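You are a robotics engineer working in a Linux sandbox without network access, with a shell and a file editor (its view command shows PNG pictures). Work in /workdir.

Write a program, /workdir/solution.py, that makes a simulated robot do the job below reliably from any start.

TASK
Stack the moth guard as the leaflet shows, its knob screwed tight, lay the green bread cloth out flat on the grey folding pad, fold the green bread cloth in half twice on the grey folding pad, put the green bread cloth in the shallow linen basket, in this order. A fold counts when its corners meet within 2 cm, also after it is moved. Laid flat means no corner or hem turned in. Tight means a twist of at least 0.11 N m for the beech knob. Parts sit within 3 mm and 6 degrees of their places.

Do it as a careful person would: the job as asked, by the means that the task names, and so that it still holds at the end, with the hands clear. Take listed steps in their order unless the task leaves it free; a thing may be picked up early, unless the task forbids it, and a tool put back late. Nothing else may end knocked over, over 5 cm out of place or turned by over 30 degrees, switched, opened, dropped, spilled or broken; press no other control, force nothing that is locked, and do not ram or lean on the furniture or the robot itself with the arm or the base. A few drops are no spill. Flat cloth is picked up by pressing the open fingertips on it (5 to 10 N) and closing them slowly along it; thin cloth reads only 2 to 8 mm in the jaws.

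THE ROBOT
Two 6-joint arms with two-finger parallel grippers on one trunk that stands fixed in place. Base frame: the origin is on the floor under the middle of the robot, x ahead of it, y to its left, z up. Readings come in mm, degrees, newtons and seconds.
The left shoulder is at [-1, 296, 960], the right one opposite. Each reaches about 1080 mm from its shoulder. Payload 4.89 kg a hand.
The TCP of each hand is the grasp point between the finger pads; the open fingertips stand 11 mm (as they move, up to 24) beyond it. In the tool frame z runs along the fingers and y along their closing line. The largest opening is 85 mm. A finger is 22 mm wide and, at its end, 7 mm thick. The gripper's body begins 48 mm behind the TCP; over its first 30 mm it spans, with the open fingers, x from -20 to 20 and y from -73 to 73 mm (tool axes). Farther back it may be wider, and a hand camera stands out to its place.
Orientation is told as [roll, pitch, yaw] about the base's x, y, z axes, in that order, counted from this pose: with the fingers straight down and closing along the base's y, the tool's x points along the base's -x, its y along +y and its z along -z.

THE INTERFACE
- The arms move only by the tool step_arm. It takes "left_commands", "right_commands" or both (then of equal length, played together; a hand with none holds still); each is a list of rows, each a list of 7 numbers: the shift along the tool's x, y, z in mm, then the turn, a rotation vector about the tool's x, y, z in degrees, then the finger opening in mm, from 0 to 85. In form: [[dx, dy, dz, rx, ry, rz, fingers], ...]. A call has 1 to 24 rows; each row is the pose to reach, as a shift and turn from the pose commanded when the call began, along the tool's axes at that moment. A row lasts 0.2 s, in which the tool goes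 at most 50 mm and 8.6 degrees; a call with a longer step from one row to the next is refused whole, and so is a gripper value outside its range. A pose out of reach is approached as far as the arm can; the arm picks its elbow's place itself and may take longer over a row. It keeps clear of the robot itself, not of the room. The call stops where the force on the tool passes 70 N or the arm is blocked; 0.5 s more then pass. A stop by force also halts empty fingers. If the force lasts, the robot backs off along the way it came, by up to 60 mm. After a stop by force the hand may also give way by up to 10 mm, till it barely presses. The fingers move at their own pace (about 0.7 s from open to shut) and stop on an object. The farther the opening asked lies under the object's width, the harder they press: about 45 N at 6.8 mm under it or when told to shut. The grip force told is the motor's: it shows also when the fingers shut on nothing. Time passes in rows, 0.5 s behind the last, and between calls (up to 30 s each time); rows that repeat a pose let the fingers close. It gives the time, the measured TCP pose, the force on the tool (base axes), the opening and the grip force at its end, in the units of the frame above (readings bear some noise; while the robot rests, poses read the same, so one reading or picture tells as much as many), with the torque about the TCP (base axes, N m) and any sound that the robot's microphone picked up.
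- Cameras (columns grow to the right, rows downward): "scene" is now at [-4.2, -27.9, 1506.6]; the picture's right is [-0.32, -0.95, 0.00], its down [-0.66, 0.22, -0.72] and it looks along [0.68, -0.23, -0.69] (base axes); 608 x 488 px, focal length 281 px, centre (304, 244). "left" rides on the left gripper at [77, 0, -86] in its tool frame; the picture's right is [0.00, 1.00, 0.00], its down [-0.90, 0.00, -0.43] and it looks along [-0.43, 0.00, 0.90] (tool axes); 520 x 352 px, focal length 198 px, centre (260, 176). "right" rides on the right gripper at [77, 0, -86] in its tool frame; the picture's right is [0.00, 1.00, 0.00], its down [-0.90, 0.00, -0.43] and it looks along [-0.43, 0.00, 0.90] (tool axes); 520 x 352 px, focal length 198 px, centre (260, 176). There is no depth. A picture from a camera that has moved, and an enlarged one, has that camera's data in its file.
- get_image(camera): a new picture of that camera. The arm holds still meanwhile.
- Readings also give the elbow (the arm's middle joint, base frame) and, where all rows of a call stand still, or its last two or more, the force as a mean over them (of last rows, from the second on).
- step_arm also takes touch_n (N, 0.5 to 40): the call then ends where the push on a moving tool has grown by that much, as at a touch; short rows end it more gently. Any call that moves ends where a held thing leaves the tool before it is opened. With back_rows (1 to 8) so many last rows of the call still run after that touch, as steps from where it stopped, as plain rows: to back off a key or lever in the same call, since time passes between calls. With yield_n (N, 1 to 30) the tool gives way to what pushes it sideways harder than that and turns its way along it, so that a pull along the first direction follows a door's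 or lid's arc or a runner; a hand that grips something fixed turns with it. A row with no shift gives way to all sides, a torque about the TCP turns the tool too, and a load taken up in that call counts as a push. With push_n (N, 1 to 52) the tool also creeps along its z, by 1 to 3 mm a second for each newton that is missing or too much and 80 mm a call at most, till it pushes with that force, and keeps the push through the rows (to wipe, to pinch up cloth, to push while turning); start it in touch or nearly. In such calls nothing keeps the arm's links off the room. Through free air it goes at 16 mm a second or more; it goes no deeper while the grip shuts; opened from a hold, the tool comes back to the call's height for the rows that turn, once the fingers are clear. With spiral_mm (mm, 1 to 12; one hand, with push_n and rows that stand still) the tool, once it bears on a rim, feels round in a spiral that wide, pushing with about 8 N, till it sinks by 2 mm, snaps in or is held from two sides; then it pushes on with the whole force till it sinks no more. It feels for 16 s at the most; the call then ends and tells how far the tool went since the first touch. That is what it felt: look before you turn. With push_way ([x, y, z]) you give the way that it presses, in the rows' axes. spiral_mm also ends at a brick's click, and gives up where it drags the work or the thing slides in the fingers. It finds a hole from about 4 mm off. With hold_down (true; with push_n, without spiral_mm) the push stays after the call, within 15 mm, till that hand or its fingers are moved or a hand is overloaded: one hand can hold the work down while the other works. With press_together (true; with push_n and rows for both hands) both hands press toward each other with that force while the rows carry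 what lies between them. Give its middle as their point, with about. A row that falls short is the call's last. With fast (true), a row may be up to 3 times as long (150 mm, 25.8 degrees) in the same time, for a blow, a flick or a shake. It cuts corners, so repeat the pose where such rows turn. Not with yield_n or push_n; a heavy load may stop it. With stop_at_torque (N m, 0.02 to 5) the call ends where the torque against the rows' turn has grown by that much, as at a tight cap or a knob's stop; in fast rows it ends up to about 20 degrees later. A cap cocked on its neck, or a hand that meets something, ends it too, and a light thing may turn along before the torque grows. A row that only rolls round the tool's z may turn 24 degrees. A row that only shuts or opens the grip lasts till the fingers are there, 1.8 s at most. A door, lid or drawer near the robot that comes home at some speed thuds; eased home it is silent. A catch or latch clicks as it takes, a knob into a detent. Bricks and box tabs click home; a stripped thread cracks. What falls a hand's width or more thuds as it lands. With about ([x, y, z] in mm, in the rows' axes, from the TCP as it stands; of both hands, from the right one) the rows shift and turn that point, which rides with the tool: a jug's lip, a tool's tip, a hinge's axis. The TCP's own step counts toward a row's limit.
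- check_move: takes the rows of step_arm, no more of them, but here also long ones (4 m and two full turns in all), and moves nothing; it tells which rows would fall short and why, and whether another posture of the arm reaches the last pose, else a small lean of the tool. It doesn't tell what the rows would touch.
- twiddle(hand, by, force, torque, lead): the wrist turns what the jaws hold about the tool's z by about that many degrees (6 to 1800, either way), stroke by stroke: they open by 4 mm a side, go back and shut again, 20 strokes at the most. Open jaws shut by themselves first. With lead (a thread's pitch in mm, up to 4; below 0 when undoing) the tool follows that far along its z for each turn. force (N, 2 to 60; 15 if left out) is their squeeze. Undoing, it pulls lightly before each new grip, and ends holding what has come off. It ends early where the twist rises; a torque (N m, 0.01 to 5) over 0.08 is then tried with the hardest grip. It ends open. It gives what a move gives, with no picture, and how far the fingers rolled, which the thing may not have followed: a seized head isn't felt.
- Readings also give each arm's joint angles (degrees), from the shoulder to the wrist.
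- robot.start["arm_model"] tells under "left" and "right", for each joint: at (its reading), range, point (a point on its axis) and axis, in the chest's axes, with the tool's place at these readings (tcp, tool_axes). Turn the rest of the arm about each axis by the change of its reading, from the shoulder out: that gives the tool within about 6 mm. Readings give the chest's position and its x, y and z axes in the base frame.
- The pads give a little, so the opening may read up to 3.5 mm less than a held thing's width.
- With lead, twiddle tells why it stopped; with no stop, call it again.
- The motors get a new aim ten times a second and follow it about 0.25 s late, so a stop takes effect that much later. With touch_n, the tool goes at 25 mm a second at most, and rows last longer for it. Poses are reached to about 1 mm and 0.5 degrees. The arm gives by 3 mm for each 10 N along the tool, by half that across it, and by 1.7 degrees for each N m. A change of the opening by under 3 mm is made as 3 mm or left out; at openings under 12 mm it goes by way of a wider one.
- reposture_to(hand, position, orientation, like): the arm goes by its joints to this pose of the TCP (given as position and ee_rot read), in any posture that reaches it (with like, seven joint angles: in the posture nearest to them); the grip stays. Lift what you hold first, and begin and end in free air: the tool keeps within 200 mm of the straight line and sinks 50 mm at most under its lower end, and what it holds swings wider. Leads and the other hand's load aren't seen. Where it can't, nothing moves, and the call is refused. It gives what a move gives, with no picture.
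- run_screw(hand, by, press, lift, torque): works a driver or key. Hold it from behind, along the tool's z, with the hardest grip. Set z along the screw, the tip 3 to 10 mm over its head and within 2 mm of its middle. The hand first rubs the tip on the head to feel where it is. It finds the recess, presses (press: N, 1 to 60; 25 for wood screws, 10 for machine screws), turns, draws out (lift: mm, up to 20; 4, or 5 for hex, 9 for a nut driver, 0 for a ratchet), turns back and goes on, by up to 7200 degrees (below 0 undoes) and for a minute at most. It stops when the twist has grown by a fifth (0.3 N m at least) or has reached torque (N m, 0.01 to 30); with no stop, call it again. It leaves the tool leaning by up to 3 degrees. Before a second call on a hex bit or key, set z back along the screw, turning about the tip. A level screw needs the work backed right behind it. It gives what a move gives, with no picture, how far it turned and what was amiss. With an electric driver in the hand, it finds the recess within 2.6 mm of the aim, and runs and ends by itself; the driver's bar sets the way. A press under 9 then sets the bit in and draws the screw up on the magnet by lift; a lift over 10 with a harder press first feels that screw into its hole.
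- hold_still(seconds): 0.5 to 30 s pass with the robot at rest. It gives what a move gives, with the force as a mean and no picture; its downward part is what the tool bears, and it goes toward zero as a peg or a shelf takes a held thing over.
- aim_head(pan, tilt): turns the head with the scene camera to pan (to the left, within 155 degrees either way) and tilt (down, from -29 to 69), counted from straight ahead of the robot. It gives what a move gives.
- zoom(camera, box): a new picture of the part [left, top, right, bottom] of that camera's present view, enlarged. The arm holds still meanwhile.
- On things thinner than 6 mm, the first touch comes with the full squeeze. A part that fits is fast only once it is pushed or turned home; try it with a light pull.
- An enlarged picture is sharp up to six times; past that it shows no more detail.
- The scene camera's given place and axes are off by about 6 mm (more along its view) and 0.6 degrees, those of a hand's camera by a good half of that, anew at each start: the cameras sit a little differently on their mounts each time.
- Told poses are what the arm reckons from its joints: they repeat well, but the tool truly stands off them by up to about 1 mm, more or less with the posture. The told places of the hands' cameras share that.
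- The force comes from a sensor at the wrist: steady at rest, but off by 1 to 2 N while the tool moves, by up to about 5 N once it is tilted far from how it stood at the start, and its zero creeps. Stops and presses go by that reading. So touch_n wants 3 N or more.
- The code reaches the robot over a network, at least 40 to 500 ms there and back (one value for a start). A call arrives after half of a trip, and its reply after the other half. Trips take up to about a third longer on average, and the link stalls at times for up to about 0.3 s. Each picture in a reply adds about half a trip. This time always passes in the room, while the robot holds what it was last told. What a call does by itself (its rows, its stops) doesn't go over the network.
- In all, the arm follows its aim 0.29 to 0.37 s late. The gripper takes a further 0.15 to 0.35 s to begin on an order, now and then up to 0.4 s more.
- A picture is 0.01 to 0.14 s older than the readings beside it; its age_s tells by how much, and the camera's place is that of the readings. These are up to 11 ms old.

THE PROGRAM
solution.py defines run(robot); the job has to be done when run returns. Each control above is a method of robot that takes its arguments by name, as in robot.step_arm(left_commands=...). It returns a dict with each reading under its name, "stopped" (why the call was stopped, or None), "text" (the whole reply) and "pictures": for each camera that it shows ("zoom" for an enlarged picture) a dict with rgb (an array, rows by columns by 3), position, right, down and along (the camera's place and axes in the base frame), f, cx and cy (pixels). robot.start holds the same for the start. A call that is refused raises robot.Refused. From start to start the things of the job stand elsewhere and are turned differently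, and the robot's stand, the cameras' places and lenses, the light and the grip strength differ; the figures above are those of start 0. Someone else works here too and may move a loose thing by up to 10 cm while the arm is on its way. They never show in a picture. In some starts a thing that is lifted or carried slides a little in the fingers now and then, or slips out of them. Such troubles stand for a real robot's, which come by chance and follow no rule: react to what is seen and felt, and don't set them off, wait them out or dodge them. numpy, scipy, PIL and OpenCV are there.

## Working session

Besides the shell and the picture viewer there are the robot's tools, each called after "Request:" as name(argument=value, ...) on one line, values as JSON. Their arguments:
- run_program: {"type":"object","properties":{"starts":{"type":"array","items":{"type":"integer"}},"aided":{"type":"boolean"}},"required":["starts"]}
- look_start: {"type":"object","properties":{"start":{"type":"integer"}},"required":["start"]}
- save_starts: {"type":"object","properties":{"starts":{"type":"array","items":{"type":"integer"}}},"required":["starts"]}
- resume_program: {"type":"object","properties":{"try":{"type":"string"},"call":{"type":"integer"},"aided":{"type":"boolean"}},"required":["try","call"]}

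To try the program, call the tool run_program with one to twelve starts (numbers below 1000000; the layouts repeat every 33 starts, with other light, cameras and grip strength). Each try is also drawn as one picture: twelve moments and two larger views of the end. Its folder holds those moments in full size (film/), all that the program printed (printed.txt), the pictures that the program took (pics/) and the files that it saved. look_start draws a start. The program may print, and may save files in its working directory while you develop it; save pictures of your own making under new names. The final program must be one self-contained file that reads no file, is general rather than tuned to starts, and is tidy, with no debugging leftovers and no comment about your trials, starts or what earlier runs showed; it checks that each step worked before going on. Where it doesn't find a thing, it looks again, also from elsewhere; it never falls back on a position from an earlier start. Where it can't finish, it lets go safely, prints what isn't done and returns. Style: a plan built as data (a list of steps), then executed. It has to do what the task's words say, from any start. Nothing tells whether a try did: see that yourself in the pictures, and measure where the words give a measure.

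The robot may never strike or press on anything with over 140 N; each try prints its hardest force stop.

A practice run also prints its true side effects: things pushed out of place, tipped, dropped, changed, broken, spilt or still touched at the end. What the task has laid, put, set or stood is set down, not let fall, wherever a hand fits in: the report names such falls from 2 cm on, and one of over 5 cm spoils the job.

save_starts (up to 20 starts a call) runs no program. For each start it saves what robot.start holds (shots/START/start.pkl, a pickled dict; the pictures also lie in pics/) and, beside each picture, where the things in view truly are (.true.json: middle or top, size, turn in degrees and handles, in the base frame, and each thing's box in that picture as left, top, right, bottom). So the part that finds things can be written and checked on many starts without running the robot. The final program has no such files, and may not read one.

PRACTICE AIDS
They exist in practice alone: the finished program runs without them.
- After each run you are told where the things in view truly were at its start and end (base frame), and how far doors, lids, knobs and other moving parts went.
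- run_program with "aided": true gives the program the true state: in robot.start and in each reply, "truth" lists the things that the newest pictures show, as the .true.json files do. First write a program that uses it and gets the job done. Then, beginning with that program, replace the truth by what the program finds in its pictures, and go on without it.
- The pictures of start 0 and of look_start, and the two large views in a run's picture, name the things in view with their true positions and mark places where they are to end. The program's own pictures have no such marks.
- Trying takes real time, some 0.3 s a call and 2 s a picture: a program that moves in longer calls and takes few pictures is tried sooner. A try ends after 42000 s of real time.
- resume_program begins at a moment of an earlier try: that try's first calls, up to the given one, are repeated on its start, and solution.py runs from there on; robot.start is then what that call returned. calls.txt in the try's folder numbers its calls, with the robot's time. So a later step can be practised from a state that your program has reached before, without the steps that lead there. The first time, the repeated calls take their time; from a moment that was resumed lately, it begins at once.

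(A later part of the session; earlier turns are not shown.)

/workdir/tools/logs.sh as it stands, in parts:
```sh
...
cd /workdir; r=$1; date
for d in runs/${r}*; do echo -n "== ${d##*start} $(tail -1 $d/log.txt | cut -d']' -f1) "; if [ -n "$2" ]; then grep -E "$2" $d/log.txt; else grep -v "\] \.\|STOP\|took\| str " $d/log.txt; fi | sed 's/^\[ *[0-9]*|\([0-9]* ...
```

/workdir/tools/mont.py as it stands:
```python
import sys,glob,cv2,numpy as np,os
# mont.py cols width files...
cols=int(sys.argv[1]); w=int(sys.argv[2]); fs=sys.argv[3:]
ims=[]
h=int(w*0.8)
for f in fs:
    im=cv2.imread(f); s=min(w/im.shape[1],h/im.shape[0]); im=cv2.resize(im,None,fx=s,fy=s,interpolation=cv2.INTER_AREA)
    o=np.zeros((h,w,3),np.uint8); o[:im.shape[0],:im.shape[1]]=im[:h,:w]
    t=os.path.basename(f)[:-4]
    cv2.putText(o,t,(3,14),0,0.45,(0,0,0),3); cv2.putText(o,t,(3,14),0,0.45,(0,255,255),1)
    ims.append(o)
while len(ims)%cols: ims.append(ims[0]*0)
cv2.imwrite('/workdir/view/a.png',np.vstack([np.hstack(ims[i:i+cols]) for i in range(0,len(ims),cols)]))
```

```bash
cd /workdir && cat src/e_guard.py
```

```text
# ---------------------------------------------------------------- the moth guard

Kind = namedtuple("Kind", "name colour radius height")
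FOOT = Kind("foot", "grey", 32.4, 14.7)
RING = Kind("cedar ring", "red", 24.1, 13.1)
CAPSULE = Kind("lavender capsule", "purple", 20.1, 21.0)
KNOB = Kind("beech knob", None, 14.2, 23.5)
KNOB_PROFILE = np.array([(-11.75, 10.3), (-6.5, 10.3), (-3.5, 14.2), (9.0, 13.4), (11.75, 11.5)])
KNOB_TIPPED = 72
Part = namedtuple("Part", "kind centre score")


class Guard:
    """Builds the moth guard with the left hand. The kinds give proportions; the scale is measured."""

    LEANING = [(yaw, -50, 0) for yaw in range(50, 250, 5)]
    BOARD = 9.0
    PITCH = 1.0
    TWIST = 0.18

    def __init__(self, room, order):
        self.room, self.body = room, room.body
        self.length = FOOT.height + sum(kind.height for kind in order) + 0.4 * KNOB.height
        self.scale = None
        self.rod = self.base = self.top = None
        self.stacked, self.loose, self.spots, self.tried = [], [], [], []
        self.grip = None
        self.capped = False

    @property
    def tip(self):
        return self.base + self.scale * self.length

    def circles(self, picture, kind, near, within, cell, slack=0.08):
        scales = (0.88, 1.24) if self.scale is None else (self.scale * (1 - slack), self.scale * (1 + slack))
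        return round_things(picture, near, within, cell, [kind.radius * s for s in scales], kind.colour)

    def scan(self, shift=(0, 0)):
        """Looks over the table beside the pad for the rod and the loose parts; gives the picture."""
        room = self.room
        middle = room.pad.at(shift[0] - 40, room.pad.half + 125 + shift[1], self.BOARD + 11)
        picture = room.view("left", middle, 420, 235)
        if self.scale is None:
            sizes = [radius / kind.radius for kind in (RING, CAPSULE)
                     for score, _, radius in self.circles(picture, kind, middle, 240, 1.0) if score > 0.55]
            if not sizes:
                raise Miss("the parts of the moth guard are not in sight")
            self.scale = float(np.median(sizes))
            self.base = room.z + self.BOARD
            self.top = self.base + self.scale * FOOT.height
        if shift == (0, 0) or self.rod is None:
            self.find_stack(picture, middle)
        self.loose = []
        for kind in (RING, CAPSULE, KNOB):
            for score, centre, _ in self.circles(picture, kind, middle, 290, 1.4):
                taken = any(norm(centre - other.centre) < self.scale * other.kind.radius + 12 for other in self.loose)
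                behind = room.pad.local(centre)[0] > room.pad.half - 40 and room.pad.local(centre)[1] < 330
                if score > (0.36 if kind is KNOB else 0.45) and not (taken or behind or self.on_stack(picture, centre)):
                    self.loose.append(Part(kind, centre, score))
        self.list_posts()
        return picture

    def find_stack(self, picture, middle):
        """The rod stands where the foot and the topmost part are seen one above the other."""
        feet = tops = self.circles(picture, FOOT, at_height(middle, self.base + 11), 250, 1.4)
        if self.stacked:
            tops = self.circles(picture, self.stacked[-1], at_height(middle, self.top - 3), 250, 1.4, 0.04)
            tops.append((0.2 + sum(score for score, centre, _ in tops if norm((centre - self.rod)[:2]) < 9), self.rod, 0))
        totals = [score + sum(foot[0] for foot in feet if norm((foot[1] - centre)[:2]) < 20) for score, centre, _ in tops]
        if max(totals, default=0) < 0.6:
            raise Miss("the foot of the moth guard is not in sight")
        self.rod = at_height(tops[np.argmax(totals)][1], 0)

    def on_stack(self, picture, centre):
        sight = (centre - picture.position) / (centre - picture.position)[2]
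        return any(norm((centre + (z - centre[2]) * sight - self.rod)[:2]) < 31 * self.scale
                   for z in np.linspace(self.base, self.top, 12))

    def list_posts(self, without=None):
        self.room.posts["guard"] = [(*self.rod[:2], self.base + FOOT.height * self.scale, FOOT.radius * self.scale),
                                    (*self.rod[:2], self.top, RING.radius * self.scale), (*self.rod[:2], self.tip, 5)]
        self.room.posts["parts"] = [
            (*part.centre[:2], self.room.z + self.BOARD + part.kind.height * self.scale, part.kind.radius * self.scale)
            for part in self.loose if part.score > 0.45 and (without is None or norm((part.centre - without)[:2]) > 20)]

    def search(self, kind):
        """Yields places where a loose part of a kind seems to lie, looking farther round as needed."""
        for shift in ((0, 0), (-40, -300), (60, 40), (-60, 200), (-40, -480)):
            self.scan(shift)
            found = [part for part in self.loose if part.kind is kind]
            if kind is not KNOB:
                middle = np.mean([part.centre for part in self.loose if part.score > 0.45] + [self.rod], 0)
                found.sort(key=lambda part: norm((part.centre - middle)[:2]) if not self.stacked else part.centre[0])
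                found.sort(key=lambda part: (part.score < 0.58) + sum(norm(part.centre - p) < 20 for p in self.tried))
            for part in found[:3]:
                self.tried.append(part.centre)
                self.list_posts(without=part.centre)
                yield at_height(part.centre, self.room.z + self.BOARD)
        raise Miss(f"no loose {kind.name} is in sight")

    def grip_pose(self, kind, bottom, yaw, lean, rise):
        """The pose at which the lowest corners of the pads are beside a part's axis, so far above its bottom."""
        axes = tool_axes(yaw, lean)
        corner = np.array([11 * np.sign(lean), 0, finger_length(2 * kind.radius * self.scale)])
        inset = 11 * np.clip(1 - abs(lean) / 45, 0, 1) * np.sign(lean) * heading(yaw)
        return bottom + rise * UP - axes @ corner - inset, axes

    def easiest(self, kind, bottom, options, ignore=()):
        """Of some (yaw, lean, drawback), the yaw and lean that come down to a part best, and how easy that is."""
        room, rated = self.room, []
        for yaw, lean, drawback in options:
            poses = [self.grip_pose(kind, bottom, yaw, lean, rise) for rise in np.linspace(2, room.z + 205 - bottom[2], 5)]
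            ease = room.ease("left", poses, 2 * kind.radius * self.scale + 14, ignore)
            merit = min(ease, 7) - drawback - room.twist("left", poses[0]) / 120 - abs(lean) / 40 + random.random()
            rated.append((merit, yaw, lean, ease))
        return max(rated)[1:]

    def look_at(self, kind, bottom, yaw, lean):
        """A picture of a part from as near as the open hand may come."""
        poses = [self.grip_pose(kind, bottom, yaw, lean, rise) for rise in range(60, 230, 40)]
        self.room.hop("left", *max(poses, key=lambda pose: min(6, self.room.clearance("left", *pose, 85))), 85)
        return self.body.look("left", bottom + 12 * UP, kind.radius * self.scale + 26)

    def close_look(self, kind, bottom, yaw, lean):
        """The middle of a part's underside, and the way uphill if it lies across the board's edge."""
        picture, radius = self.look_at(kind, bottom, yaw, lean), kind.radius * self.scale
        found = self.circles(picture, kind, bottom + (kind.height * self.scale - 2) * UP, 20, 0.5, 0.11)
        if not found or found[0][0] < 0.45:
            raise Miss(f"the {kind.name} is not where it was")
        plan = Plan(picture, at_height(found[0][1], self.room.z + self.BOARD), radius + 20)
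        offsets = plan.xy - found[0][1][:2]
        apart = np.linalg.norm(offsets, axis=-1)
        band = plan.seen & (apart > radius + 8) & (apart < radius + 20)
        for other in self.room.posts["parts"] + self.room.posts["guard"][:1]:
            band &= np.linalg.norm(plan.xy - other[:2], axis=-1) > other[3] + 12
        yellow = blurred(tint(plan.rgb, "yellow"), 1.5)
        pale, deep = np.percentile(yellow[band], (15, 90))
        board = band & (yellow > (pale + deep) / 2)
        tilted = deep - pale > 0.13 and board.sum() < 0.58 * band.sum()
        return at_height(found[0][1], plan.z), bearing(offsets[board].mean(0)) if tilted else None

    def grasp(self, kind, bottom, yaw, lean, rise, feel=True):
        """Lowers the open fingers round a part, feeling for what it lies on, and shuts them; gives that height."""
        body, width = self.body, 2 * kind.radius * self.scale
        p, axes = self.grip_pose(kind, bottom, yaw, lean, 0)
        above = p + (kind.height * self.scale + 12) * UP
        body.travel({"left": [(at_height(p, body.aim["left"][0][2]), axes, None), (None, None, width + 14), (above, None, None)]})
        if feel:
            body.travel({"left": [(p + 5 * UP, None, None)] + [(p - z * UP, None, None) for z in range(-3, 18, 2)]},
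                        touch_n=3)
            spread = (finger_length(width) - finger_length(width + 14)) * math.cos(math.radians(lean))
            felt = body.pose("left")[0][2] - p[2] + spread
            if felt > 4.5:
                raise Miss(f"a finger came down on something beside the {kind.name}")
            p, bottom = p + felt * UP, bottom + felt * UP
        if body.go("left", p + rise * UP, axes, touch_n=None if feel else 4)["stopped"]:
            raise Miss(f"a finger came down on the {kind.name}")
        body.go("left", opening=0)
        if not 0.72 * width < body.width("left") < width + 5:
            raise Miss(f"the {kind.name} is not in the jaws")
        self.grip = kind, lean, rise
        return bottom

    @property
    def knob_yaw(self):
        return bearing(self.rod - self.body.reach["left"].base) + 75

    def from_above(self, bottom):
        """How easily a place is reached with the fingers straight down."""
        return self.room.ease("left", [(bottom + z * UP, tool_axes(self.knob_yaw + turned))
                                       for turned in (0, 45, 90) for z in (24, 225)], 50)

    def set_down(self, turns=range(0, 360, 30)):
        """Puts the held part on a level, free spot that the hand reaches with its fingers straight down, too.
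        The hand's yaw is one of some turns from the way to that spot."""
        room, body, (kind, lean, rise), rated = self.room, self.body, self.grip, []
        for spot in self.spots + [room.pad.at(x, y) for x in (-175, -120, -60, 0) for y in (175, 120, 60, 0)]:
            free = min(self.from_above(spot), room.clearance("left", spot + 24 * UP, FINGERS_DOWN, 0) - 22)
            for yaw in bearing(spot - body.reach["left"].base) + np.array(turns):
                poses = [self.grip_pose(kind, spot, yaw, lean, z) for z in (rise, 100, 200)]
                merit = min(25, free) + 3 * min(6, room.ease("left", poses, 70)) - room.twist("left", poses[0]) / 120
                rated.append((merit - norm(spot - body.aim["left"][0]) / 100, spot, poses[0]))
        _, spot, (p, axes) = max(rated, key=lambda option: option[0])
        room.hop("left", p + 22 * UP, axes)
        body.go("left", p - 8 * UP, touch_n=3, pace=2)
        body.go("left", opening=min(85, body.width("left") + 16))
        self.grip = None
        return spot

    def shift(self, kind, bottom, along=None, tipped=0):
        """Moves a part to a free spot, gripping it across a bearing if there is room. A knob that lies tipped
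        toward that bearing is set upright on the way, or else laid so that it can be."""
        def righted(yaw, lean):
            return lean + tipped * math.cos(math.radians(yaw - (along or 0)))
        options = [(yaw, lean, (0 if along is None else abs(wrap(yaw - along, 180)) / 10) + 9 * (abs(righted(yaw, lean)) > 49))
                   for yaw in (along or 0) + np.arange(0, 360, 180 if tipped else 15) for lean in range(-45, 46, 15)]
        yaw, lean, _ = self.easiest(kind, bottom, options)
        rise = 2 if tipped else 0.3 * kind.height * self.scale - 2
        self.room.hop("left", *self.grip_pose(kind, bottom, yaw, lean, 52), 2 * kind.radius * self.scale + 14)
        self.grasp(kind, bottom, yaw, lean, rise, feel=kind is KNOB)
        if abs(righted(yaw, lean)) > 49:
            return self.set_down((-90, 90))
        self.grip = kind, righted(yaw, lean), rise
        return self.set_down()

    def take(self, kind):
        """Grips a loose ring or capsule, once it lies level and free."""
        bottom = next(self.search(kind))
        for moved in (False, True):
            yaw, lean, ease = self.easiest(kind, bottom, self.LEANING)
            bottom, uphill = self.close_look(kind, bottom, yaw, lean)
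            if moved or uphill is None and ease > -3:
                break
            bottom = self.shift(kind, bottom, uphill)
        self.spots.append(self.grasp(kind, bottom, yaw, lean, 0.5 * kind.height * self.scale - 5))
        if not self.stacked:
            self.scale = (self.body.width("left") + 1.6) / (2 * kind.radius)

    def stand_knob(self):
        """The place of the knob, once it stands upright where the hand can take it from above."""
        for bottom in self.search(KNOB):
            for _ in range(5):
                picture = self.look_at(KNOB, bottom, *self.easiest(KNOB, bottom, self.LEANING)[:2])
                score, middle, axis = turned_thing(picture, bottom + 11 * UP, KNOB_PROFILE * self.scale, KNOB_TIPPED)
                light = sample(log_colours(picture.rgb, 3)[0], picture.pixel(middle + [(0, 0, 12), (0, 8, 12)]))
                bottom = at_height(middle, bottom[2])
                if score < 0.55:
                    break
                if axis[2] < 0.9:
                    bottom = self.shift(KNOB, bottom + 4 * heading(bearing(axis)), bearing(axis), KNOB_TIPPED)
                elif light[0] < light[1] - 0.4:
                    bottom = self.shift(KNOB, bottom, self.knob_yaw, 90)
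                elif self.from_above(bottom) < 8:
                    bottom = self.shift(KNOB, bottom)
                else:
                    return bottom

    def sight_rod(self, poses):
        """Measures the rod's place from some poses of the hand."""
        pictures = []
        for p, axes in poses:
            self.room.hop("left", self.body.reach["left"].nearest(p, axes), axes, height=0 if pictures else 225)
            pictures.append(self.body.look("left", at_height(self.rod, self.tip - 10), 32))
        if self.capped:
            face = at_height(self.rod, self.top + 0.8 * KNOB.height * self.scale)
            seen = [circle[1] for picture in pictures for circle in self.circles(picture, KNOB, face, 14, 0.4)[:1]]
            if len(seen) < 2:
                raise Miss("the knob is not where it was")
            self.rod = at_height(np.mean(seen, 0), 0)
            return
        if self.tip - self.top < 17:
            rod, plainness = rod_stub(pictures, at_height(self.rod, self.top + 6))
        else:
            rod, plainness = upright_rod(pictures, self.rod, (max(self.top + 2, self.tip - 45), self.tip - 5), 3 * self.scale)
        if plainness < 0.12:
            raise Miss("the rod is not where it was")
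        self.rod = at_height(rod, 0)

    def ring_on_top(self):
        picture = self.scan()
        pixels = picture.pixel([at_height(self.rod, self.top + 10) + 12 * heading(way) for way in range(0, 360, 20)])
        return np.median(sample(tint(picture.rgb, "red") - tint(picture.rgb, "purple"), pixels)) > 0.23

    def stack(self, kind):
        """Gets a ring or capsule onto the stack. One that has slipped from the jaws may be there already."""
        if not self.grip or self.ring_on_top() != (kind is RING):
            self.grip = None
            self.take(kind)
            self.top = self.thread()
        self.grip = None
        self.stacked.append(kind)
        self.top += kind.height * self.scale
        self.list_posts()

    def thread(self):
        """Carries the held part down the rod; gives the height of its seat."""
        body, (kind, lean, rise) = self.body, self.grip
        height = kind.height * self.scale
        yaw = self.easiest(kind, at_height(self.rod, self.top), self.LEANING, ["guard"])[0]
        p, axes = self.grip_pose(kind, at_height(self.rod, self.tip + 14), yaw, lean, rise)
        self.sight_rod([(p + 50 * heading(yaw) + side * heading(yaw + 90), axes) for side in (38, -38)])
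        for _ in range(3):
            p = self.grip_pose(kind, at_height(self.rod, self.tip), yaw, lean, rise)[0]
            face = at_height(self.rod, self.tip + height - 1.5) + body.pose("left")[0] - p
            found = self.circles(body.look("left", face, 36), kind, face, 14, 0.4)
            if not found or found[0][0] < 0.3:
                raise Miss(f"the {kind.name} has turned in the jaws")
            p = p + face - found[0][1]
            body.travel({"left": [(p + 14 * UP, axes, None), (p + 7 * UP, None, None)]})
            depth = self.tip - self.top
            downs = [*np.arange(-5, 8, 2.0), *np.linspace(9, depth - 6, 5), *np.arange(depth - 4, depth + 13, 2.0)]
            body.travel({"left": [(p - down * UP, None, None) for down in downs]}, touch_n=4)
            if p[2] - body.pose("left")[0][2] > 10:
                break
            body.go("left", p + 14 * UP)
            self.sight_rod([(p + 14 * UP + 50 * heading(yaw) + side * heading(yaw + 90), axes) for side in (30, -45)])
        else:
            raise Miss(f"the {kind.name} does not go onto the rod")
        if p[2] - body.pose("left")[0][2] < depth - 5:
            body.go("left", p - (depth + 10) * UP, touch_n=12, yield_n=2, pace=6)
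        seat = self.tip - p[2] + body.pose("left")[0][2]
        if abs(seat - self.top) > 6:
            raise Miss(f"the {kind.name} has not come to rest on the stack")
        body.go("left", opening=2 * RING.radius * self.scale + 16)
        body.go("left", body.aim["left"][0] + 22 * UP + 25 * heading(yaw))
        return seat

    def make_room(self):
        """Takes the left hand up and aside, out of the right arm's way."""
        p, axes = self.body.aim["left"]
        reach, p = self.body.reach["left"], at_height(p, max(p[2], self.room.z + 225))
        aside = at_height(p + 180 * unit(reach.base - p), self.room.z + 300)
        self.body.travel({"left": [(reach.nearest(p, axes), None, None), (aside, None, None)]})

    def hold_foot(self):
        """The right hand takes hold of the foot, so that it does not turn along with the knob."""
        room, body = self.room, self.body

        def pose(yaw, back=0):
            p, axes = self.grip_pose(FOOT, at_height(self.rod, self.base) - 6 * heading(yaw), yaw, 49, 2.5)
            return p + back * (UP - heading(yaw)), axes
        yaw = max(range(-30, 91, 5), key=lambda y: min(
            15, room.ease("right", [pose(y), pose(y, 50)], 85, ["guard"])) - abs(y - 45) / 20)
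        self.make_room()
        room.hop("right", *pose(yaw, 55), 85)
        if body.go("right", pose(yaw)[0], touch_n=4, pace=10)["stopped"]:
            if norm(body.pose("right")[0] - pose(yaw)[0]) > 6:
                raise Miss("the right hand met something on its way to the foot")
            body.go("right", pose(yaw)[0] + 3 * UP)
        body.go("right", opening=0)
        if abs(body.width("right") - 2 * FOOT.radius * self.scale) > 9:
            raise Miss("the foot is not in the right hand's jaws")

    def roll(self, degrees, pitch=0.0, opening=None, **options):
        """Turns the left hand about its upright axis; with an opening, it lets go for the turn and shuts after it."""
        p, axes = self.body.aim["left"]
        angles = np.linspace(0, degrees, math.ceil(abs(degrees) / 23) + 1)
        rows = [(p + angle / 360 * pitch * UP, turn(UP, angle) @ axes, opening or 0) for angle in angles]
        return self.body.play({"left": rows + [(*rows[-1][:2], 0)] if opening else rows[1:]}, **options)

    def set_knob(self):
        """Centres the knob in the jaws by two grips across each other and sets it on the rod."""
        room, body = self.room, self.body
        rise, width = 0.25 * KNOB.height * self.scale, 2 * KNOB.radius * self.scale
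        bottom, yaw = self.stand_knob(), self.knob_yaw
        room.hop("left", *self.grip_pose(KNOB, bottom, yaw + 90, 0, 50), width + 14)
        self.grasp(KNOB, bottom, yaw + 90, 0, rise)
        self.roll(-90, opening=width + 18)
        if abs(body.width("left") - width) > 3:
            raise Miss("the knob is not upright in the jaws")
        p = self.over_rod()
        body.go("left", p - 24 * UP)
        if not body.go("left", p - 42 * UP, touch_n=4, pace=1)["stopped"]:
            raise Miss("the knob has missed the rod")

    def over_rod(self):
        """With the foot held by the right hand, gives the left hand's place for a knob 40 mm above its seat."""
        yaw = self.knob_yaw
        p = self.grip_pose(KNOB, at_height(self.rod, self.top + 40), yaw, 0, 0.25 * KNOB.height * self.scale)[0]
        self.sight_rod([(p, tool_axes(yaw + turned)) for turned in (80, 0)])
        self.hold_foot()
        self.sight_rod([(p, tool_axes(yaw + turned)) for turned in (0, 80)])
        return at_height(self.rod, p[2])

    def screw_knob(self):
        """Runs the knob down the thread, tightens it and feels that it sits on the stack."""
        body, width = self.body, 2 * KNOB.radius * self.scale
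        if self.capped:
            self.scan()
            body.go("left", self.over_rod() - 36 * UP)
            body.go("left", opening=0)
        else:
            self.set_knob()
        lowest = self.grip_pose(KNOB, at_height(self.rod, self.top), 0, 0, 3.5)[0][2]
        for _ in range(18):
            p = body.aim["left"][0]
            stroke = max(10, 165 + body.state["left_joint angles"][6])
            if self.roll(-stroke, self.PITCH * (p[2] > lowest), stop_at_torque=0.07)["stopped"]:
                reply = body.call("twiddle", hand="left", by=240, torque=self.TWIST, lead=self.PITCH)
                body.aim["left"], body.opening["left"] = body.pose("left"), body.width("left")
                if "torque asked" in (reply["stopped"] or ""):
                    break
                body.go("left", p, tool_axes(body.state["left_ee_rot"][2]))
            self.roll(165 - body.state["left_joint angles"][6], opening=width + 9)
            self.capped = abs(body.width("left") - width) < 3
            if not self.capped:
                raise Miss("the knob has come off the rod")
        else:
            raise Miss("the knob does not get tight")
        self.capped = True
        crown = at_height(self.rod, self.top + KNOB.height * self.scale + finger_length(0))
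        body.travel({"left": [(crown + 12 * UP, None, None), (None, None, 0)]})
        body.go("left", crown - 6 * UP, touch_n=3, pace=1.5)
        if abs(body.pose("left")[0][2] - crown[2]) > 4.5:
            raise Miss("the knob does not sit on the stack")
        self.top = self.tip + 0.6 * KNOB.height * self.scale
        self.loose = []
        self.list_posts()
        self.let_go()

    def let_go(self):
        """Sets down what the left hand holds, frees the foot and takes both hands away."""
        room, body = self.room, self.body
        if body.opening["left"] == 0 and (self.capped or not self.grip or body.width("left") < 8):
            body.go("left", opening=min(85, body.width("left") + 16))
        p, axes = body.aim["right"]
        if p[2] < room.z + 300:
            self.make_room()
            body.travel({"right": [(None, None, 85), (p + 12 * UP - 70 * axes[:, 2], None, None)]}, pace=14)
        room.park("right")
        if body.opening["left"] == 0:
            self.set_down()
        room.park("left")
```

```bash
cd /workdir && cat src/dev.py exp/log.py tools/corn.py tools/tops.py tools/sub.py; nproc; free -g | head -2
```

```text
# ---- dev helpers
import time as _time, json as _json
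_T0=_time.time()
def _fmt(x):
    if isinstance(x,(np.ndarray,list,tuple)):
        try: return str(np.round(np.array(x,float),1).tolist()).replace(' ','').replace('.0,',',').replace('.0]',']')
        except Exception: return str(x)
    if isinstance(x,(float,np.floating)): return f"{x:.2f}"
    return str(x)
def say(*a):
    with open('log.txt','a') as f: f.write(f"[{_time.time()-_T0:4.0f}|{_N[0]}|{_N[1]:.0f}s] "+' '.join(_fmt(x) for x in a)+'\n')
_N=[0,0.0]
_call=Body.call
def _logged(self,name,**kw):
    r=_call(self,name,**kw)
    _N[0]+=1; _N[1]=self.state.get('time_s',0)
    rec={'n':_N[0],'name':name,'opt':{k:v for k,v in kw.items() if 'commands' not in k}}
    rec.update({k:v for k,v in r.items() if k not in('pictures','text')})
    with open('calls.jsonl','a') as f: f.write(_json.dumps(rec,default=lambda o:np.asarray(o).tolist())+'\n')
    for t in {t['name'] for t in r.get('truth') or []}: _SEEN[t]=[x for x in r['truth'] if x['name']==t]
    for k,p in r['pictures'].items():
        nm=f"p{_N[0]:03d}_{kw.get('camera',k)[0]}{'z' if k=='zoom' else ''}"
        cv2.imwrite(nm+'.png',np.ascontiguousarray(p['rgb'][...,::-1]))
        meta={a:b for a,b in p.items() if a!='rgb'}; meta['truth']=r.get('truth'); meta['offset']=self.camera_offset.get(kw.get('camera')); meta['hand']=kw.get('camera'); meta['state']={a:b for a,b in self.state.items() if a.startswith(('left_','right_'))}
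        _json.dump(meta,open(nm+'.json','w'),default=lambda o:np.asarray(o).tolist())
    if r['stopped'] and 'asked' not in r['stopped']: say('STOP',name,r['stopped'][:150])
    for k,v in r.items():
        if 'out of reach' in k or 'itself' in k: say('SHORT',k[:30],str(v)[:110])
    return r
Body.call=_logged
_SEEN={}
def truth(b,name):
    t=[t for t in b.state.get('truth',[]) if t['name']==name]
    if t: _SEEN[name]=t
    return t or _SEEN.get(name,[])
def brief(b,h,tag=''):
    s=b.state
    say(tag,h[0],'p',s[h+'_position'],'F',s[h+'_wrist_force'],'w',s[h+'_grip_width'],'gf',s[h+'_grip_force'],[l[:70] for l in s['text'].split('\n') if not l.startswith(('left_','right_','chest','head','time_s','left joints','right joints','taken','stopped in','stops so'))])
def cloth(b,tag=''):
    for t in truth(b,'green bread cloth'):
        c=np.array(t['own_corners'])
        say(tag,'open',t['lies_open'],'top',t['top_z'],c,'sides',[int(norm(c[i]-c[(i+1)%4])) for i in range(4)])
        return c
def zoom_at(b,cam,ref,p,half):
    c=ref.pixel(p); h=ref.f*half/((np.array(p)-ref.position)@ref.axes[2]); asp=ref.size[0]/ref.size[1]
    box=[c[0]-h*asp,c[1]-h,c[0]+h*asp,c[1]+h]
    box=[float(np.clip(v,0,ref.size[i%2])) for i,v in enumerate(box)]
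    return Picture(b.call('zoom',camera=cam,box=box)['pictures']['zoom'])
def true_pad(b):
    f=truth(b,'moth guard foot')[0]; z0=f['foot_top_z'][0]-8.5
    p=truth(b,'grey folding pad')
    if p: return np.array(p[0]['top']),p[0]['yaw']+90
    t=truth(b,'moth guard board')[0]; yaw=t['yaw']+90
    return at_height(np.array(t['centre'])+heading(yaw)*45-heading(yaw+90)*346,z0),yaw
_init=Body.__init__
def _init2(self,robot):
    for h in HANDS+("scene",):
        if h not in robot.start['pictures']: robot.start['pictures'][h]=robot.get_image(camera=h)['pictures'][h]
    _init(self,robot)
Body.__init__=_init2
# ---- dev logging round the real program
import os as _os, traceback as _tb
_START=int(_os.getcwd().split('start')[-1]) if 'start' in _os.getcwd() else -1
print=lambda *a:say('##',*[str(x)[:140] for x in a])
_G={}
def _wrapm(cls,name,after):
    f=getattr(cls,name)
    def g(self,*a,**k):
        r=f(self,*a,**k)
        try: after(self,r,*a)
        except Miss: raise
        except Exception as e: say('logerr',name,repr(e)[:60]) if 'truth' in _G['room'].body.state else None
        return r
    setattr(cls,name,g)
def _near(b,name,p):
    t=truth(b,name)
    return min(t,key=lambda t:norm((np.array(t.get('centre',t.get('top')))-p)[:2])) if t else None
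def _cl(self,r,kind,c,*a):
    t=_near(self.body,kind.name,c); e=None if r[0] is None else (r[0]-t['centre'])[:2]
    if e is None or norm(e)>2.5 or t['tilt']>2 or r[1] is not None: say('look',kind.name[-4:],e,'tilt',t['tilt'],r[1])
def _rod(self,r,*a):
    t=truth(self.body,'moth guard foot')[0]; say('.rod',(self.rod-t['centre'])[:2],'tip',self.tip-t['foot_top_z'][1],'tilt',t['tilt'])
def _scan(self,r,*a): say('.scan',a,self.rod[:2],' '.join(f"{p.kind.name[-4]}{p.score:.2f}" for p in self.loose))
_wrapm(Guard,'close_look',_cl); _wrapm(Guard,'sight_rod',_rod); _wrapm(Guard,'scan',_scan)
_wrapm(Guard,'grasp',lambda s,r,k,*a:say('.grasp',r[2]-s.room.z,s.body.width('left')-2*k.radius*s.scale))
_wrapm(Guard,'shift',lambda s,r,k,b,*a:say('shift',k.name[-4:],*a))
_wrapm(Guard,'stack',lambda s,r,k:say('.top',len(s.stacked),s.top-s.base,s.scale))
def _knob(s,r):
    b=s.body; zoom_at(b,'scene',b.scene,at_height(s.rod,s.top-70),150); say('GUARD done')
    k,f=truth(b,'beech knob')[0],truth(b,'moth guard foot')[0]; say('.knob',k['foot_top_z'][0]-f['foot_top_z'][1],np.array(k['centre'])-f['centre'])
_wrapm(Guard,'screw_knob',_knob)
def _room(s,r,b): _G['room']=s
_wrapm(Room,'__init__',_room)
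def _sv(s,r): say('.offset',*s.body.camera_offset.values()); say('.grey folding pad',s.pad.centre); say('.PAD',s.pad.yaw); say('.basket',s.basket.centre)
_wrapm(Room,'survey',_sv); _wrapm(Room,'sweep',lambda s,r,*a:say('.SWEEP'))
_wrapm(Room,'see_basket',lambda s,r,*a:say('.see_basket',r,s.basket.centre,s.basket.yaw,s.basket.half,s.basket.score))
_wrapm(Cloth,'feel_edge',lambda s,r:(_G.update(C=s),say('.edge',s.room.pad.local(s.edge.centre),s.edge.yaw-s.room.pad.yaw,s.room.pad.half,list(s.lean.values()))))
def T3(C):
    c=np.array(truth(C.body,'green bread cloth')[0]['own_corners']); return np.c_[C.edge.local(c),c[:,2]-C.room.z]
def snap(s,tag,z=250):
    t=truth(s.body,'green bread cloth')
    if not t: return say(tag)
    t=t[0]; c=np.array(t['own_corners'])
    say(tag,*[f"{h[0]}{np.argmin(np.linalg.norm(c-s.tip(h),axis=1))}/{np.linalg.norm(c-s.tip(h),axis=1).min():.0f}" for h in HANDS if s.body.opening[h]==0])
_wrapm(Spreader,'take_lowest',lambda s,r,*a:snap(s,f'took {s.span():.0f}',350))
_wrapm(Spreader,'stretch',lambda s,r,*a:snap(s,f'str {s.span():.0f}',250))
def _q(q): return (q.sides.round(),'sk%.0f bl%.0f rg%.0f'%(q.skew,q.blunt.max(),q.ragged))
def _fl(s,r,o):
    q=Quad(o,s.edge.yaw); t=truth(s.body,'green bread cloth')
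    say('FLAT' if r<s.BLUNT else 'open',t[0]['lies_open'] if t else '',*((q.blunt.round(),*(_q(q)+(min(q.hems),) if r>99 else ()),'z',int(T3(s)[:,2].max()) if t else '') if o.area>90000 else ()))
_wrapm(Spreader,'bluntness',_fl); _wrapm(Spreader,'smooth',lambda s,r,*a:say('smooth'))
_tt=turned_thing
def turned_thing(*a):
    r=_tt(*a); say('knobfit',r[0],r[2][2]); return r
_sc=sheet_cover
def sheet_cover(*a):
    r=_sc(*a); say('cover %.1f'%r); return r
def _mf(s,r,q,n):
    say('FOLD',n,'est %.0f'%r,*_q(q))
    c=T3(s); d=np.linalg.norm(c[:,None]-c,axis=-1)[np.triu_indices(4,1)]
    say('   true',np.sort(d)[:2].round() if n==2 else round(d.max()),(c-c.mean(0)*(n==4))[:,:2].round())
_wrapm(Folder,'misfit',_mf)
_wrapm(Cloth,'swivel',lambda s,r,m,a,*_:say('swivel',round(a)))
_wrapm(Spreader,'take_hem',lambda s,r,o:say('hem',r))
_wrapm(Cloth,'clamp',lambda s,r,a,*_:say('.clamp',[s.body.width(h) for h in a]))
_nc=near_corner
def near_corner(p,guess,yaw,side):
    r=_nc(p,guess,yaw,side); C=_G['C']
    if truth(C.body,'green bread cloth'):
        d=T3(C)[:,:2]-C.edge.local(r); say('.corner',side,(C.edge.local(r)-C.edge.local(guess)).round(),d[(np.linalg.norm(d,axis=1)<40)&(T3(C)[:,2]<30)].round())
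    return r
_run=run
def run(robot):
    try: _run(robot)
    except Exception: say('CRASH',_tb.format_exc()[-700:])
def _ser(v):
    if isinstance(v,np.ndarray): return f"np.array({v.tolist()})"
    if isinstance(v,Kind): return {FOOT:'FOOT',RING:'RING',CAPSULE:'CAPSULE',KNOB:'KNOB'}[v]
    if isinstance(v,Part): return "Part(%s)"%','.join(map(_ser,v))
    if isinstance(v,Frame): return f"_fr({_ser(v.centre)},{float(v.yaw)},{getattr(v,'half',0)})"
    if isinstance(v,dict): return "{%s}"%','.join(f"{k!r}:{_ser(x)}" for k,x in v.items() if k not in('room','body'))
    if isinstance(v,(list,tuple)): return "[%s]"%','.join(map(_ser,v))
    return repr(v.item() if isinstance(v,np.generic) else v)
def _fr(c,y,h):
    f=Frame(c,y); f.half=h; f.score=1; return f
_wrapm(Guard,'__init__',lambda s,r,*a:_G.update(G=s)); _wrapm(Cloth,'__init__',lambda s,r,*a:_G.update(C=s))
_c1=Body.call
def _dump(self,name,**k):
    if 'C' in _G:
        s=_ser([vars(_G['room']),vars(_G['G']),vars(_G['C']),dict(camera_offset=self.camera_offset,opening=self.opening)])
        if s!=_G.get('last'): _G['last']=s; open('state.txt','a').write(f"{_N[0]} {s}\n")
    return _c1(self,name,**k)
Body.call=_dump
import sys,re; sys.path.insert(0,'/workdir/tools')
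from lib import *
# corn.py cols half run:n ... top views round the cloth's corners' mean (half>100: round the cloth's middle)
g=load('a_base.py','c_see.py','d_outline.py'); globals().update(g)
ims=[]; half=float(sys.argv[2])
for a in sys.argv[3:]:
    r,n,*w=a.split(':'); f=glob.glob(f"runs/{r.replace('_','_start')}/p{int(n):03d}_*.png")[0]
    p=pic(g,f); t=[t for t in p.meta['truth'] if 'own_corners' in t][0]; c=np.array(t['own_corners'])
    k=c[[int(i) for i in w[0]]].mean(0) if w else c.mean(0) if half<100 else at_height(t['centre'],c[:,2].mean())
    f2=f.replace(f'p{int(n):03d}',f'p{int(n)-2:03d}')
    if os.path.exists(f2) and norm(pic(g,f2).position-p.position)<9: p=[p,pic(g,f2)]
    pl=Plan(p,k,half,half/150); im=pl.rgb
    for q,col in zip(c,((255,0,0),(255,255,0),(0,0,255),(255,0,255))): cv2.circle(im,tuple(np.rint((q[:2]-pl.origin)/pl.cell).astype(int).tolist()),3,col)
    ims.append(label(np.ascontiguousarray(im.transpose(1,0,2)[::-1,::-1]),a))
tile(ims,int(sys.argv[1]))
import sys; sys.path.insert(0,'/workdir/tools')
from lib import *
g=load('a_base.py','c_see.py','d_outline.py'); globals().update(g)
# tops.py cols scale files...
ims=[]
fs=[]
for a in sys.argv[3:]:
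    if os.path.isdir(a):
        fs+=[f"{a}/p{int(l.split('|')[1]):03d}_rz.png" for l in open(a+'/log.txt') if 'SWEEP' in l]
    else: fs.append(a)
for f in fs:
    d=os.path.dirname(f); n=int(os.path.basename(f)[1:4]); p=[pic(g,f'{d}/p{k:03d}_rz.png') for k in (n-2,n)]
    import re
    c=np.array(eval(re.search(r'grey folding pad (\[.*?\])',open(d+'/log.txt').read()).group(1)))
    o=Outline(p,c+[0,0,5]); im=o.plan.rgb.copy()
    P=lambda q:tuple(np.rint(q-o.plan.origin).astype(int).tolist())
    if o.area>3000:
        for q,h in list(zip(o.rim,o.hem))[::2]: cv2.circle(im,P(q),1,(255,0,0) if h>0.035 else (0,0,255),-1)
        for k in o.corners: cv2.circle(im,P(k.tip),9,(255,255,0),2)
    im=np.ascontiguousarray(im.transpose(1,0,2)[::-1,::-1][60:-60,60:-60])
    ims.append(label(cv2.resize(im,None,fx=float(sys.argv[2]),fy=float(sys.argv[2]),interpolation=cv2.INTER_AREA),d.split('start')[1]+' '+os.path.basename(f)[1:4]))
tile(ims,int(sys.argv[1]))
def sub(f,a,b):
    f='/workdir/'+f; s=open(f).read(); assert s.count(a)==1,(f,a,s.count(a)); open(f,'w').write(s.replace(a,b))
def cut(f,a,b,new):
    f='/workdir/'+f; s=open(f).read(); i=s.index(a); j=s.index(b,i+1) if b else len(s); open(f,'w').write(s[:i]+new+s[j:])
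2
               total        used        free      shared  buff/cache   available
Mem:               3           0           3           0           0           3
```

```bash
cd /workdir && ls runs | grep ^034 && for s in 1001 1028 1040 1051 1054 1036; do echo "== $s"; grep -E "took| str |cover|open|FLAT|hem|swivel|##" runs/034_start$s/log.txt | sed 's/^\[ *[0-9]*|\([0-9]*\)|[0-9]*s\]/\1/; s/Could not [^:]*://' | cut -c1-40 | paste -sd'|'; done; python3 tools/tops.py 8 0.33 runs/034_start1001 runs/034_start1028 runs/034_start1040 runs/034_start1051
```

```text
034_start1027
034_start1028
034_start1035
034_start1036
034_start1040
034_start1051
034_start1054
034_start506
034_start516
034_start519
034_start520
034_start525
== 1001

== 1028
37 open 0.23|37 hem False|55 took 125 l3/40 r0/104|66 took 388 l3/41 r1/22|77 took 423 l3/29 r1/22|79 str 504 l3/29 r1/21|91 str 301 l3/29 r0/18|92 cover 0.1|103 took 397 l3/30 r1/20|114 took 449 l3/31 r1/20|116 str 519 l3/30 r1/19|128 str 319 l3/30 r0/45|129 cover 1.0|160 swivel -96|164 hem False|176 took 251 l3/48 r1/143|193 took 358 l3/48 r1/35|210 took 362 l3/39 r1/34|212 str 454 l3/40 r1/35|224 str 294 l3/40 r0/17|225 cover 1.0|252 open 0.89 [5,4,1,4] [319,360,320,369|256 swivel -97|260 hem False|272 took 234 l1/31 r3/178|283 took 405 l1/31 r3/22|294 took 371 l1/29 r3/24|296 str 489 l1/29 r3/21
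== 1040
39 open 0.20|39 hem False|57 took 111 l1/24 r3/73|68 took 392 l1/31 r3/46|85 took 374 l1/52 r3/45|87 str 467 l1/51 r3/45|99 str 296 l1/51 r0/13|100 cover 1.0|127 open 0.86 [2,3,1,5] [311,361,320,370|131 swivel -99|135 hem False|147 took 227 l0/22 r1/180|164 took 307 l0/24 r1/73|181 took 335 l3/57 r1/32|192 took 372 l3/55 r1/32|209 took 380 l3/52 r1/34|211 str 469 l3/49 r1/33|223 str 301 l3/53 r0/13|224 cover 0.0|241 took 365 l3/53 r1/35|252 took 406 l3/45 r1/36|254 str 508 l3/46 r1/36
== 1051
36 open 0.23|36 hem False|48 took 185 l1/24 r3/128|59 took 405 l1/25 r3/25|70 took 400 l1/30 r3/27|72 str 496 l1/30 r3/26|84 str 370 l1/29 r2/108|85 cover 0.0|96 took 405 l1/29 r3/24|107 took 410 l1/26 r3/25|109 str 514 l1/25 r3/23|126 str 376 l1/24 r2/140|127 cover 0.0|138 took 391 l1/24 r3/58|155 took 368 l1/44 r3/53|157 str 466 l1/40 r3/52|169 str 302 l1/41 r0/15|170 cover 1.0|197 open 0.90 [2,1,2,2] [319,363,323,366|201 swivel -100|205 hem False|217 took 213 l3/48 r1/131|234 took 286 l3/48 r0/29|245 took 409 l2/28 r0/33|247 str 498 l2/26 r0/40|259 str 270 l2/25 r3/8|260 cover 1.0
== 1054
36 open 0.20|36 hem False|54 took 147 l1/30 r3/77|71 took 377 l1/28 r3/39|82 took 404 l1/17 r3/42|84 str 519 l1/17 r3/39|96 str 335 l1/16 r2/20|97 cover 1.0|116 FLAT 0.99 [2,1,1,4] z 2|120 FLAT 0.99 [2,2,1,4] z 2|154 swivel 93|194 swivel 185
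== 1036
41 open 0.23|41 hem False|53 took 193 l0/19 r2/123|70 took 342 l0/20 r2/75|87 took 333 l0/29 r2/75|98 took 390 l0/28 r2/23|109 took 408 l0/18 r2/25|111 str 500 l0/17 r2/24|123 str 318 l0/18 r1/11|124 cover 0.7|143 open 0.98 [2,4,3,13] z 1|150 open 1.00 [2,5,3,14] z 2|157 open 1.00 [2,5,3,14] z 2|167 hem True|169 str 350 l0/17 r1/18|170 cover 1.0|189 open 0.98 [2,3,3,13] z 1|196 open 0.98 [2,3,3,14] z 3|203 open 0.98 [2,3,3,14] z 3|213 hem True|215 str 345 l0/24 r1/18|216 cover 1.0|235 open 0.98 [1,3,3,14] z 6|242 open 1.00 [1,3,3,14] z 5|249 open 1.00 [1,3,3,14] z 5|249 ##  the cloth does not come to lie f|254 open 1.00 [1,3,3,14] z 5|261 open 1.00 [1,3,3,14] z 5|268 open 1.00 [1,3,3,17] z 5|278 hem True|280 str 347 l0/19 r1/17|281 cover 1.0|300 open 0.98 [2,3,3,13] z 6|307 open 1.00 [2,4,2,14] z 6|314 open 1.00 [2,4,3,15] z 6|326 took 227 l1/17 r3/182|337 took 418 l1/17 r3/24|348 took 445 l1/20 r3/22|350 str 512 l1/21 r3/23|362 str 325 l1/20 r0/10|363 cover 1.0grep: runs/034_start1001/log.txt: No such file or directory
Traceback (most recent call last):
  File "/workdir/tools/tops.py", line 12, in <module>
    d=os.path.dirname(f); n=int(os.path.basename(f)[1:4]); p=[pic(g,f'{d}/p{k:03d}_rz.png') for k in (n-2,n)]
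                            ~~~^^^^^^^^^^^^^^^^^^^^^^^^^^
ValueError: invalid literal for int() with base 10: '34_'
```

View /workdir/view/a.png

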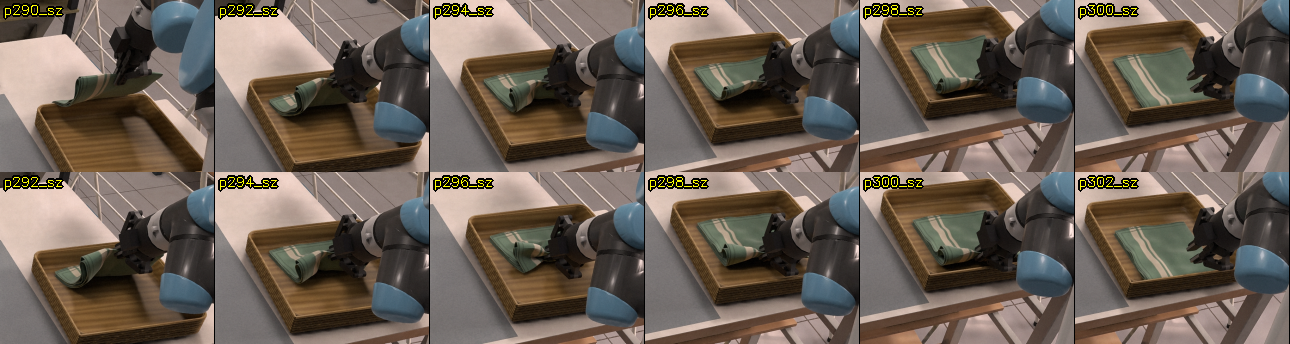

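```bash
cd /workdir && python3 tools/tops.py 7 0.38 runs/034_start1028 runs/034_start1040 runs/034_start1051
```

```text
(no output)
```

View /workdir/view/a.png

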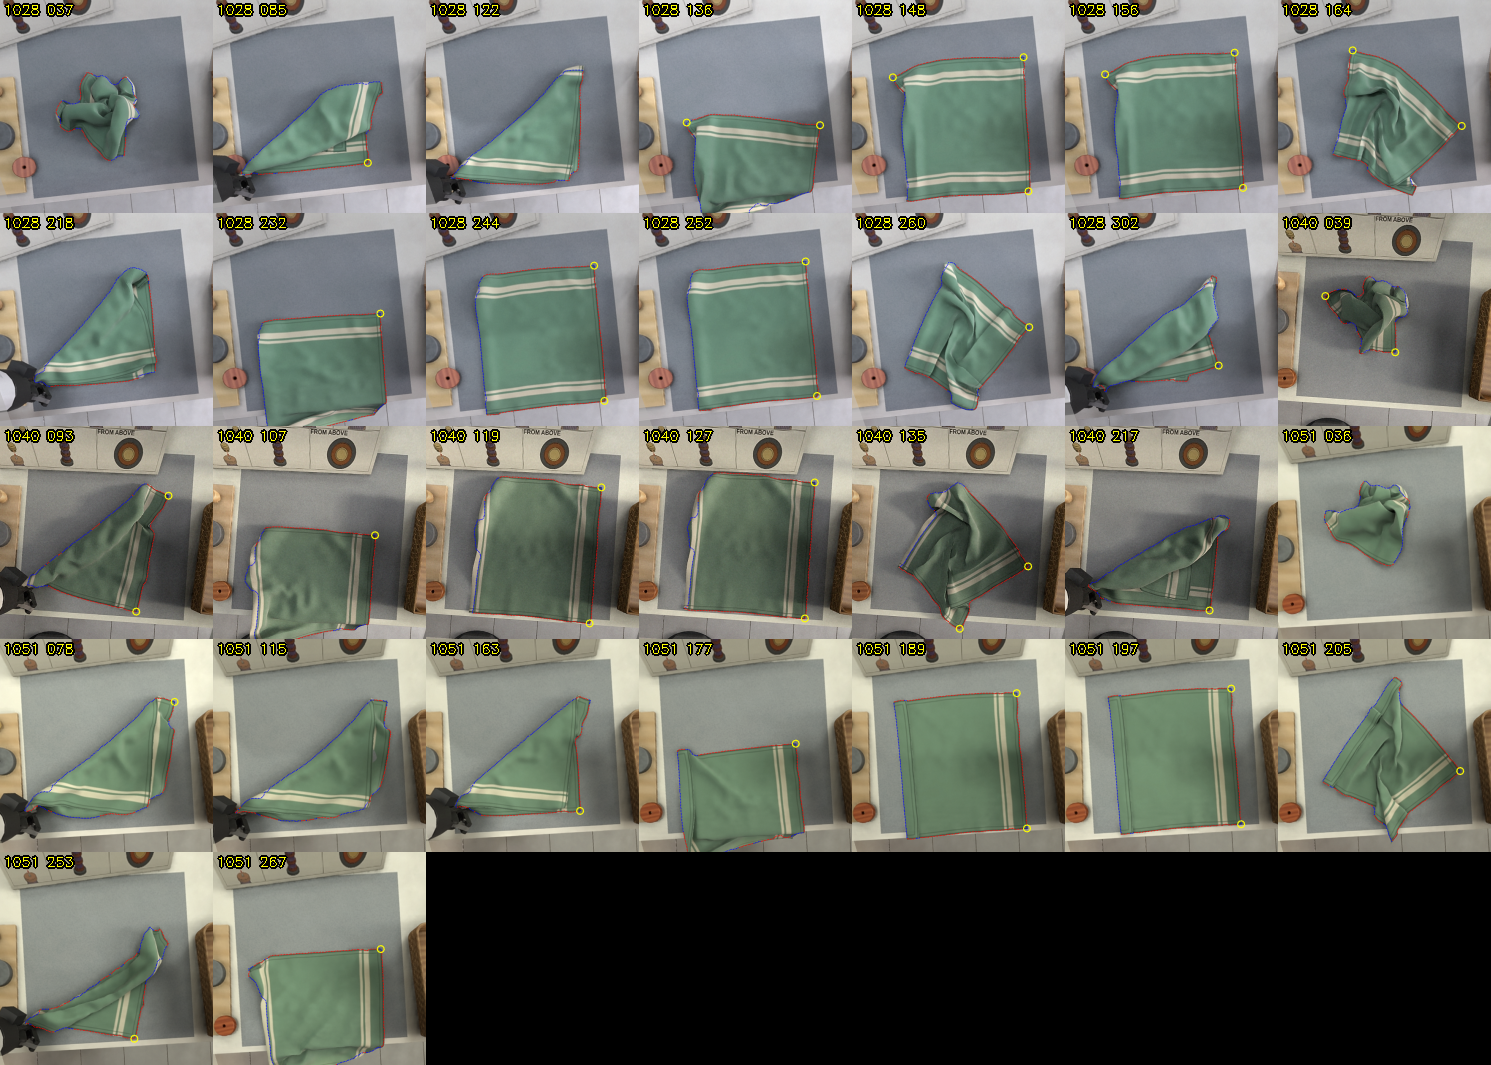

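```bash
cd /workdir && cat tools/hull.py tools/lib.py | head -70; ls runs/034_start1040/*lz.png | sed 's/.*\/p//' | tr '\n' ' '; python3 tools/mont.py 6 250 runs/034_start1040/p0[78]*lz.png runs/034_start1040/p1[67]*lz.png runs/034_start1040/p2[23]*lz.png runs/034_start1051/p1[45]*lz.png runs/034_start1028/p{19,20}*lz.png
```

```text
import sys; sys.path.insert(0,'tools')
from lib import *
g=load('a_base.py','c_see.py','d_outline.py'); globals().update(g)
ims=[]
for a in sys.argv[1:]:
    d,n,c=a.split(':'); n=int(n); P=[pic(g,f'runs/{d}/p{k:03d}_{c}z.png') for k in (n-4,n-2,n)]
    grip=np.array(P[0].meta['state'][('left','right')[c=='l']+'_position'])-[0,0,20]
    pts=hanging_cloth(P,grip,800); low=pts[pts[:,2]<pts[:,2].min()+5].mean(0); print(a,len(pts),(low-grip).round())
    for p in P:
        im=p.rgb.copy(); green, over_red = tint(p.rgb, "green"), log_colours(p.rgb)[1]
        dyed = (green > np.median(green[p.free]) + 0.12) & (over_red > np.median(over_red[p.free]) + 0.04)
        cv2.drawContours(im,cv2.findContours(closed(opened(dyed,1),11).astype(np.uint8),1,1)[0],-1,(255,0,255),1)
        cv2.circle(im,tuple(p.pixel(low).astype(int).tolist()),6,(255,0,0),2); ims.append(im)
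tile(ims,6,scale=.5)
import json,glob,os,sys,pickle
import numpy as np, cv2
def load(*parts):
    g={}
    for p in parts: exec(compile(open('/workdir/src/'+p).read(),p,'exec'),g)
    return g
def pic(g,f):
    m=json.load(open(f[:-4]+'.json')); m['rgb']=cv2.imread(f)[...,::-1]
    p=g['Picture'](m); p.meta=m
    if m.get('offset') is not None:
        st=m['state']; h=m['hand']; ax=g['Rotation'].from_euler('xyz',st[h+'_ee_rot'],degrees=True).as_matrix()@g['FINGERS_DOWN']
        p.position=p.position+ax@m['offset']; p.hide_hand(np.array(st[h+'_position']),ax,st[h+'_grip_width'])
    return p
def tile(ims,cols,out='/workdir/view/a.png',scale=1):
    ims=[i if i.ndim==3 else np.dstack([i]*3) for i in ims]
    h=max(i.shape[0] for i in ims); w=max(i.shape[1] for i in ims)
    ims=[np.pad(i,((0,h-i.shape[0]),(0,w-i.shape[1]),(0,0))) for i in ims]
    while len(ims)%cols: ims.append(ims[0]*0)
    im=np.vstack([np.hstack(ims[i:i+cols]) for i in range(0,len(ims),cols)]).astype(np.uint8)
    if scale!=1: im=cv2.resize(im,None,fx=scale,fy=scale,interpolation=cv2.INTER_AREA)
    cv2.imwrite(out,im[...,::-1])
def label(im,t,y=14):
    cv2.putText(im,t,(3,y),0,0.45,(0,0,0),3); cv2.putText(im,t,(3,y),0,0.45,(255,255,0),1); return im
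def things(s):
    T={}
    for c in ['scene','left','right']:
        for x in json.load(open(f'/workdir/shots/{s%33}/pics/000_{c}.true.json'))['things']:
            T[(x['name'],tuple(x.get('centre',x.get('top'))))]=x
    o={}
    for k,x in T.items(): o.setdefault(k[0],[]).append(x)
    return o
046_lz.png 048_lz.png 050_lz.png 052_lz.png 054_lz.png 056_lz.png 074_lz.png 076_lz.png 078_lz.png 080_lz.png 082_lz.png 084_lz.png 142_lz.png 144_lz.png 146_lz.png 170_lz.png 172_lz.png 174_lz.png 176_lz.png 178_lz.png 180_lz.png 198_lz.png 200_lz.png 202_lz.png 204_lz.png 206_lz.png 208_lz.png 247_lz.png 249_lz.png 251_lz.png [ WARN:0@0.050] global loadsave.cpp:275 findDecoder imread_('runs/034_start1040/p2[23]*lz.png'): can't open/read file: check file path/integrity
Traceback (most recent call last):
  File "/workdir/tools/mont.py", line 7, in <module>
    im=cv2.imread(f); s=min(w/im.shape[1],h/im.shape[0]); im=cv2.resize(im,None,fx=s,fy=s,interpolation=cv2.INTER_AREA)
                              ^^^^^^^^
AttributeError: 'NoneType' object has no attribute 'shape'
```

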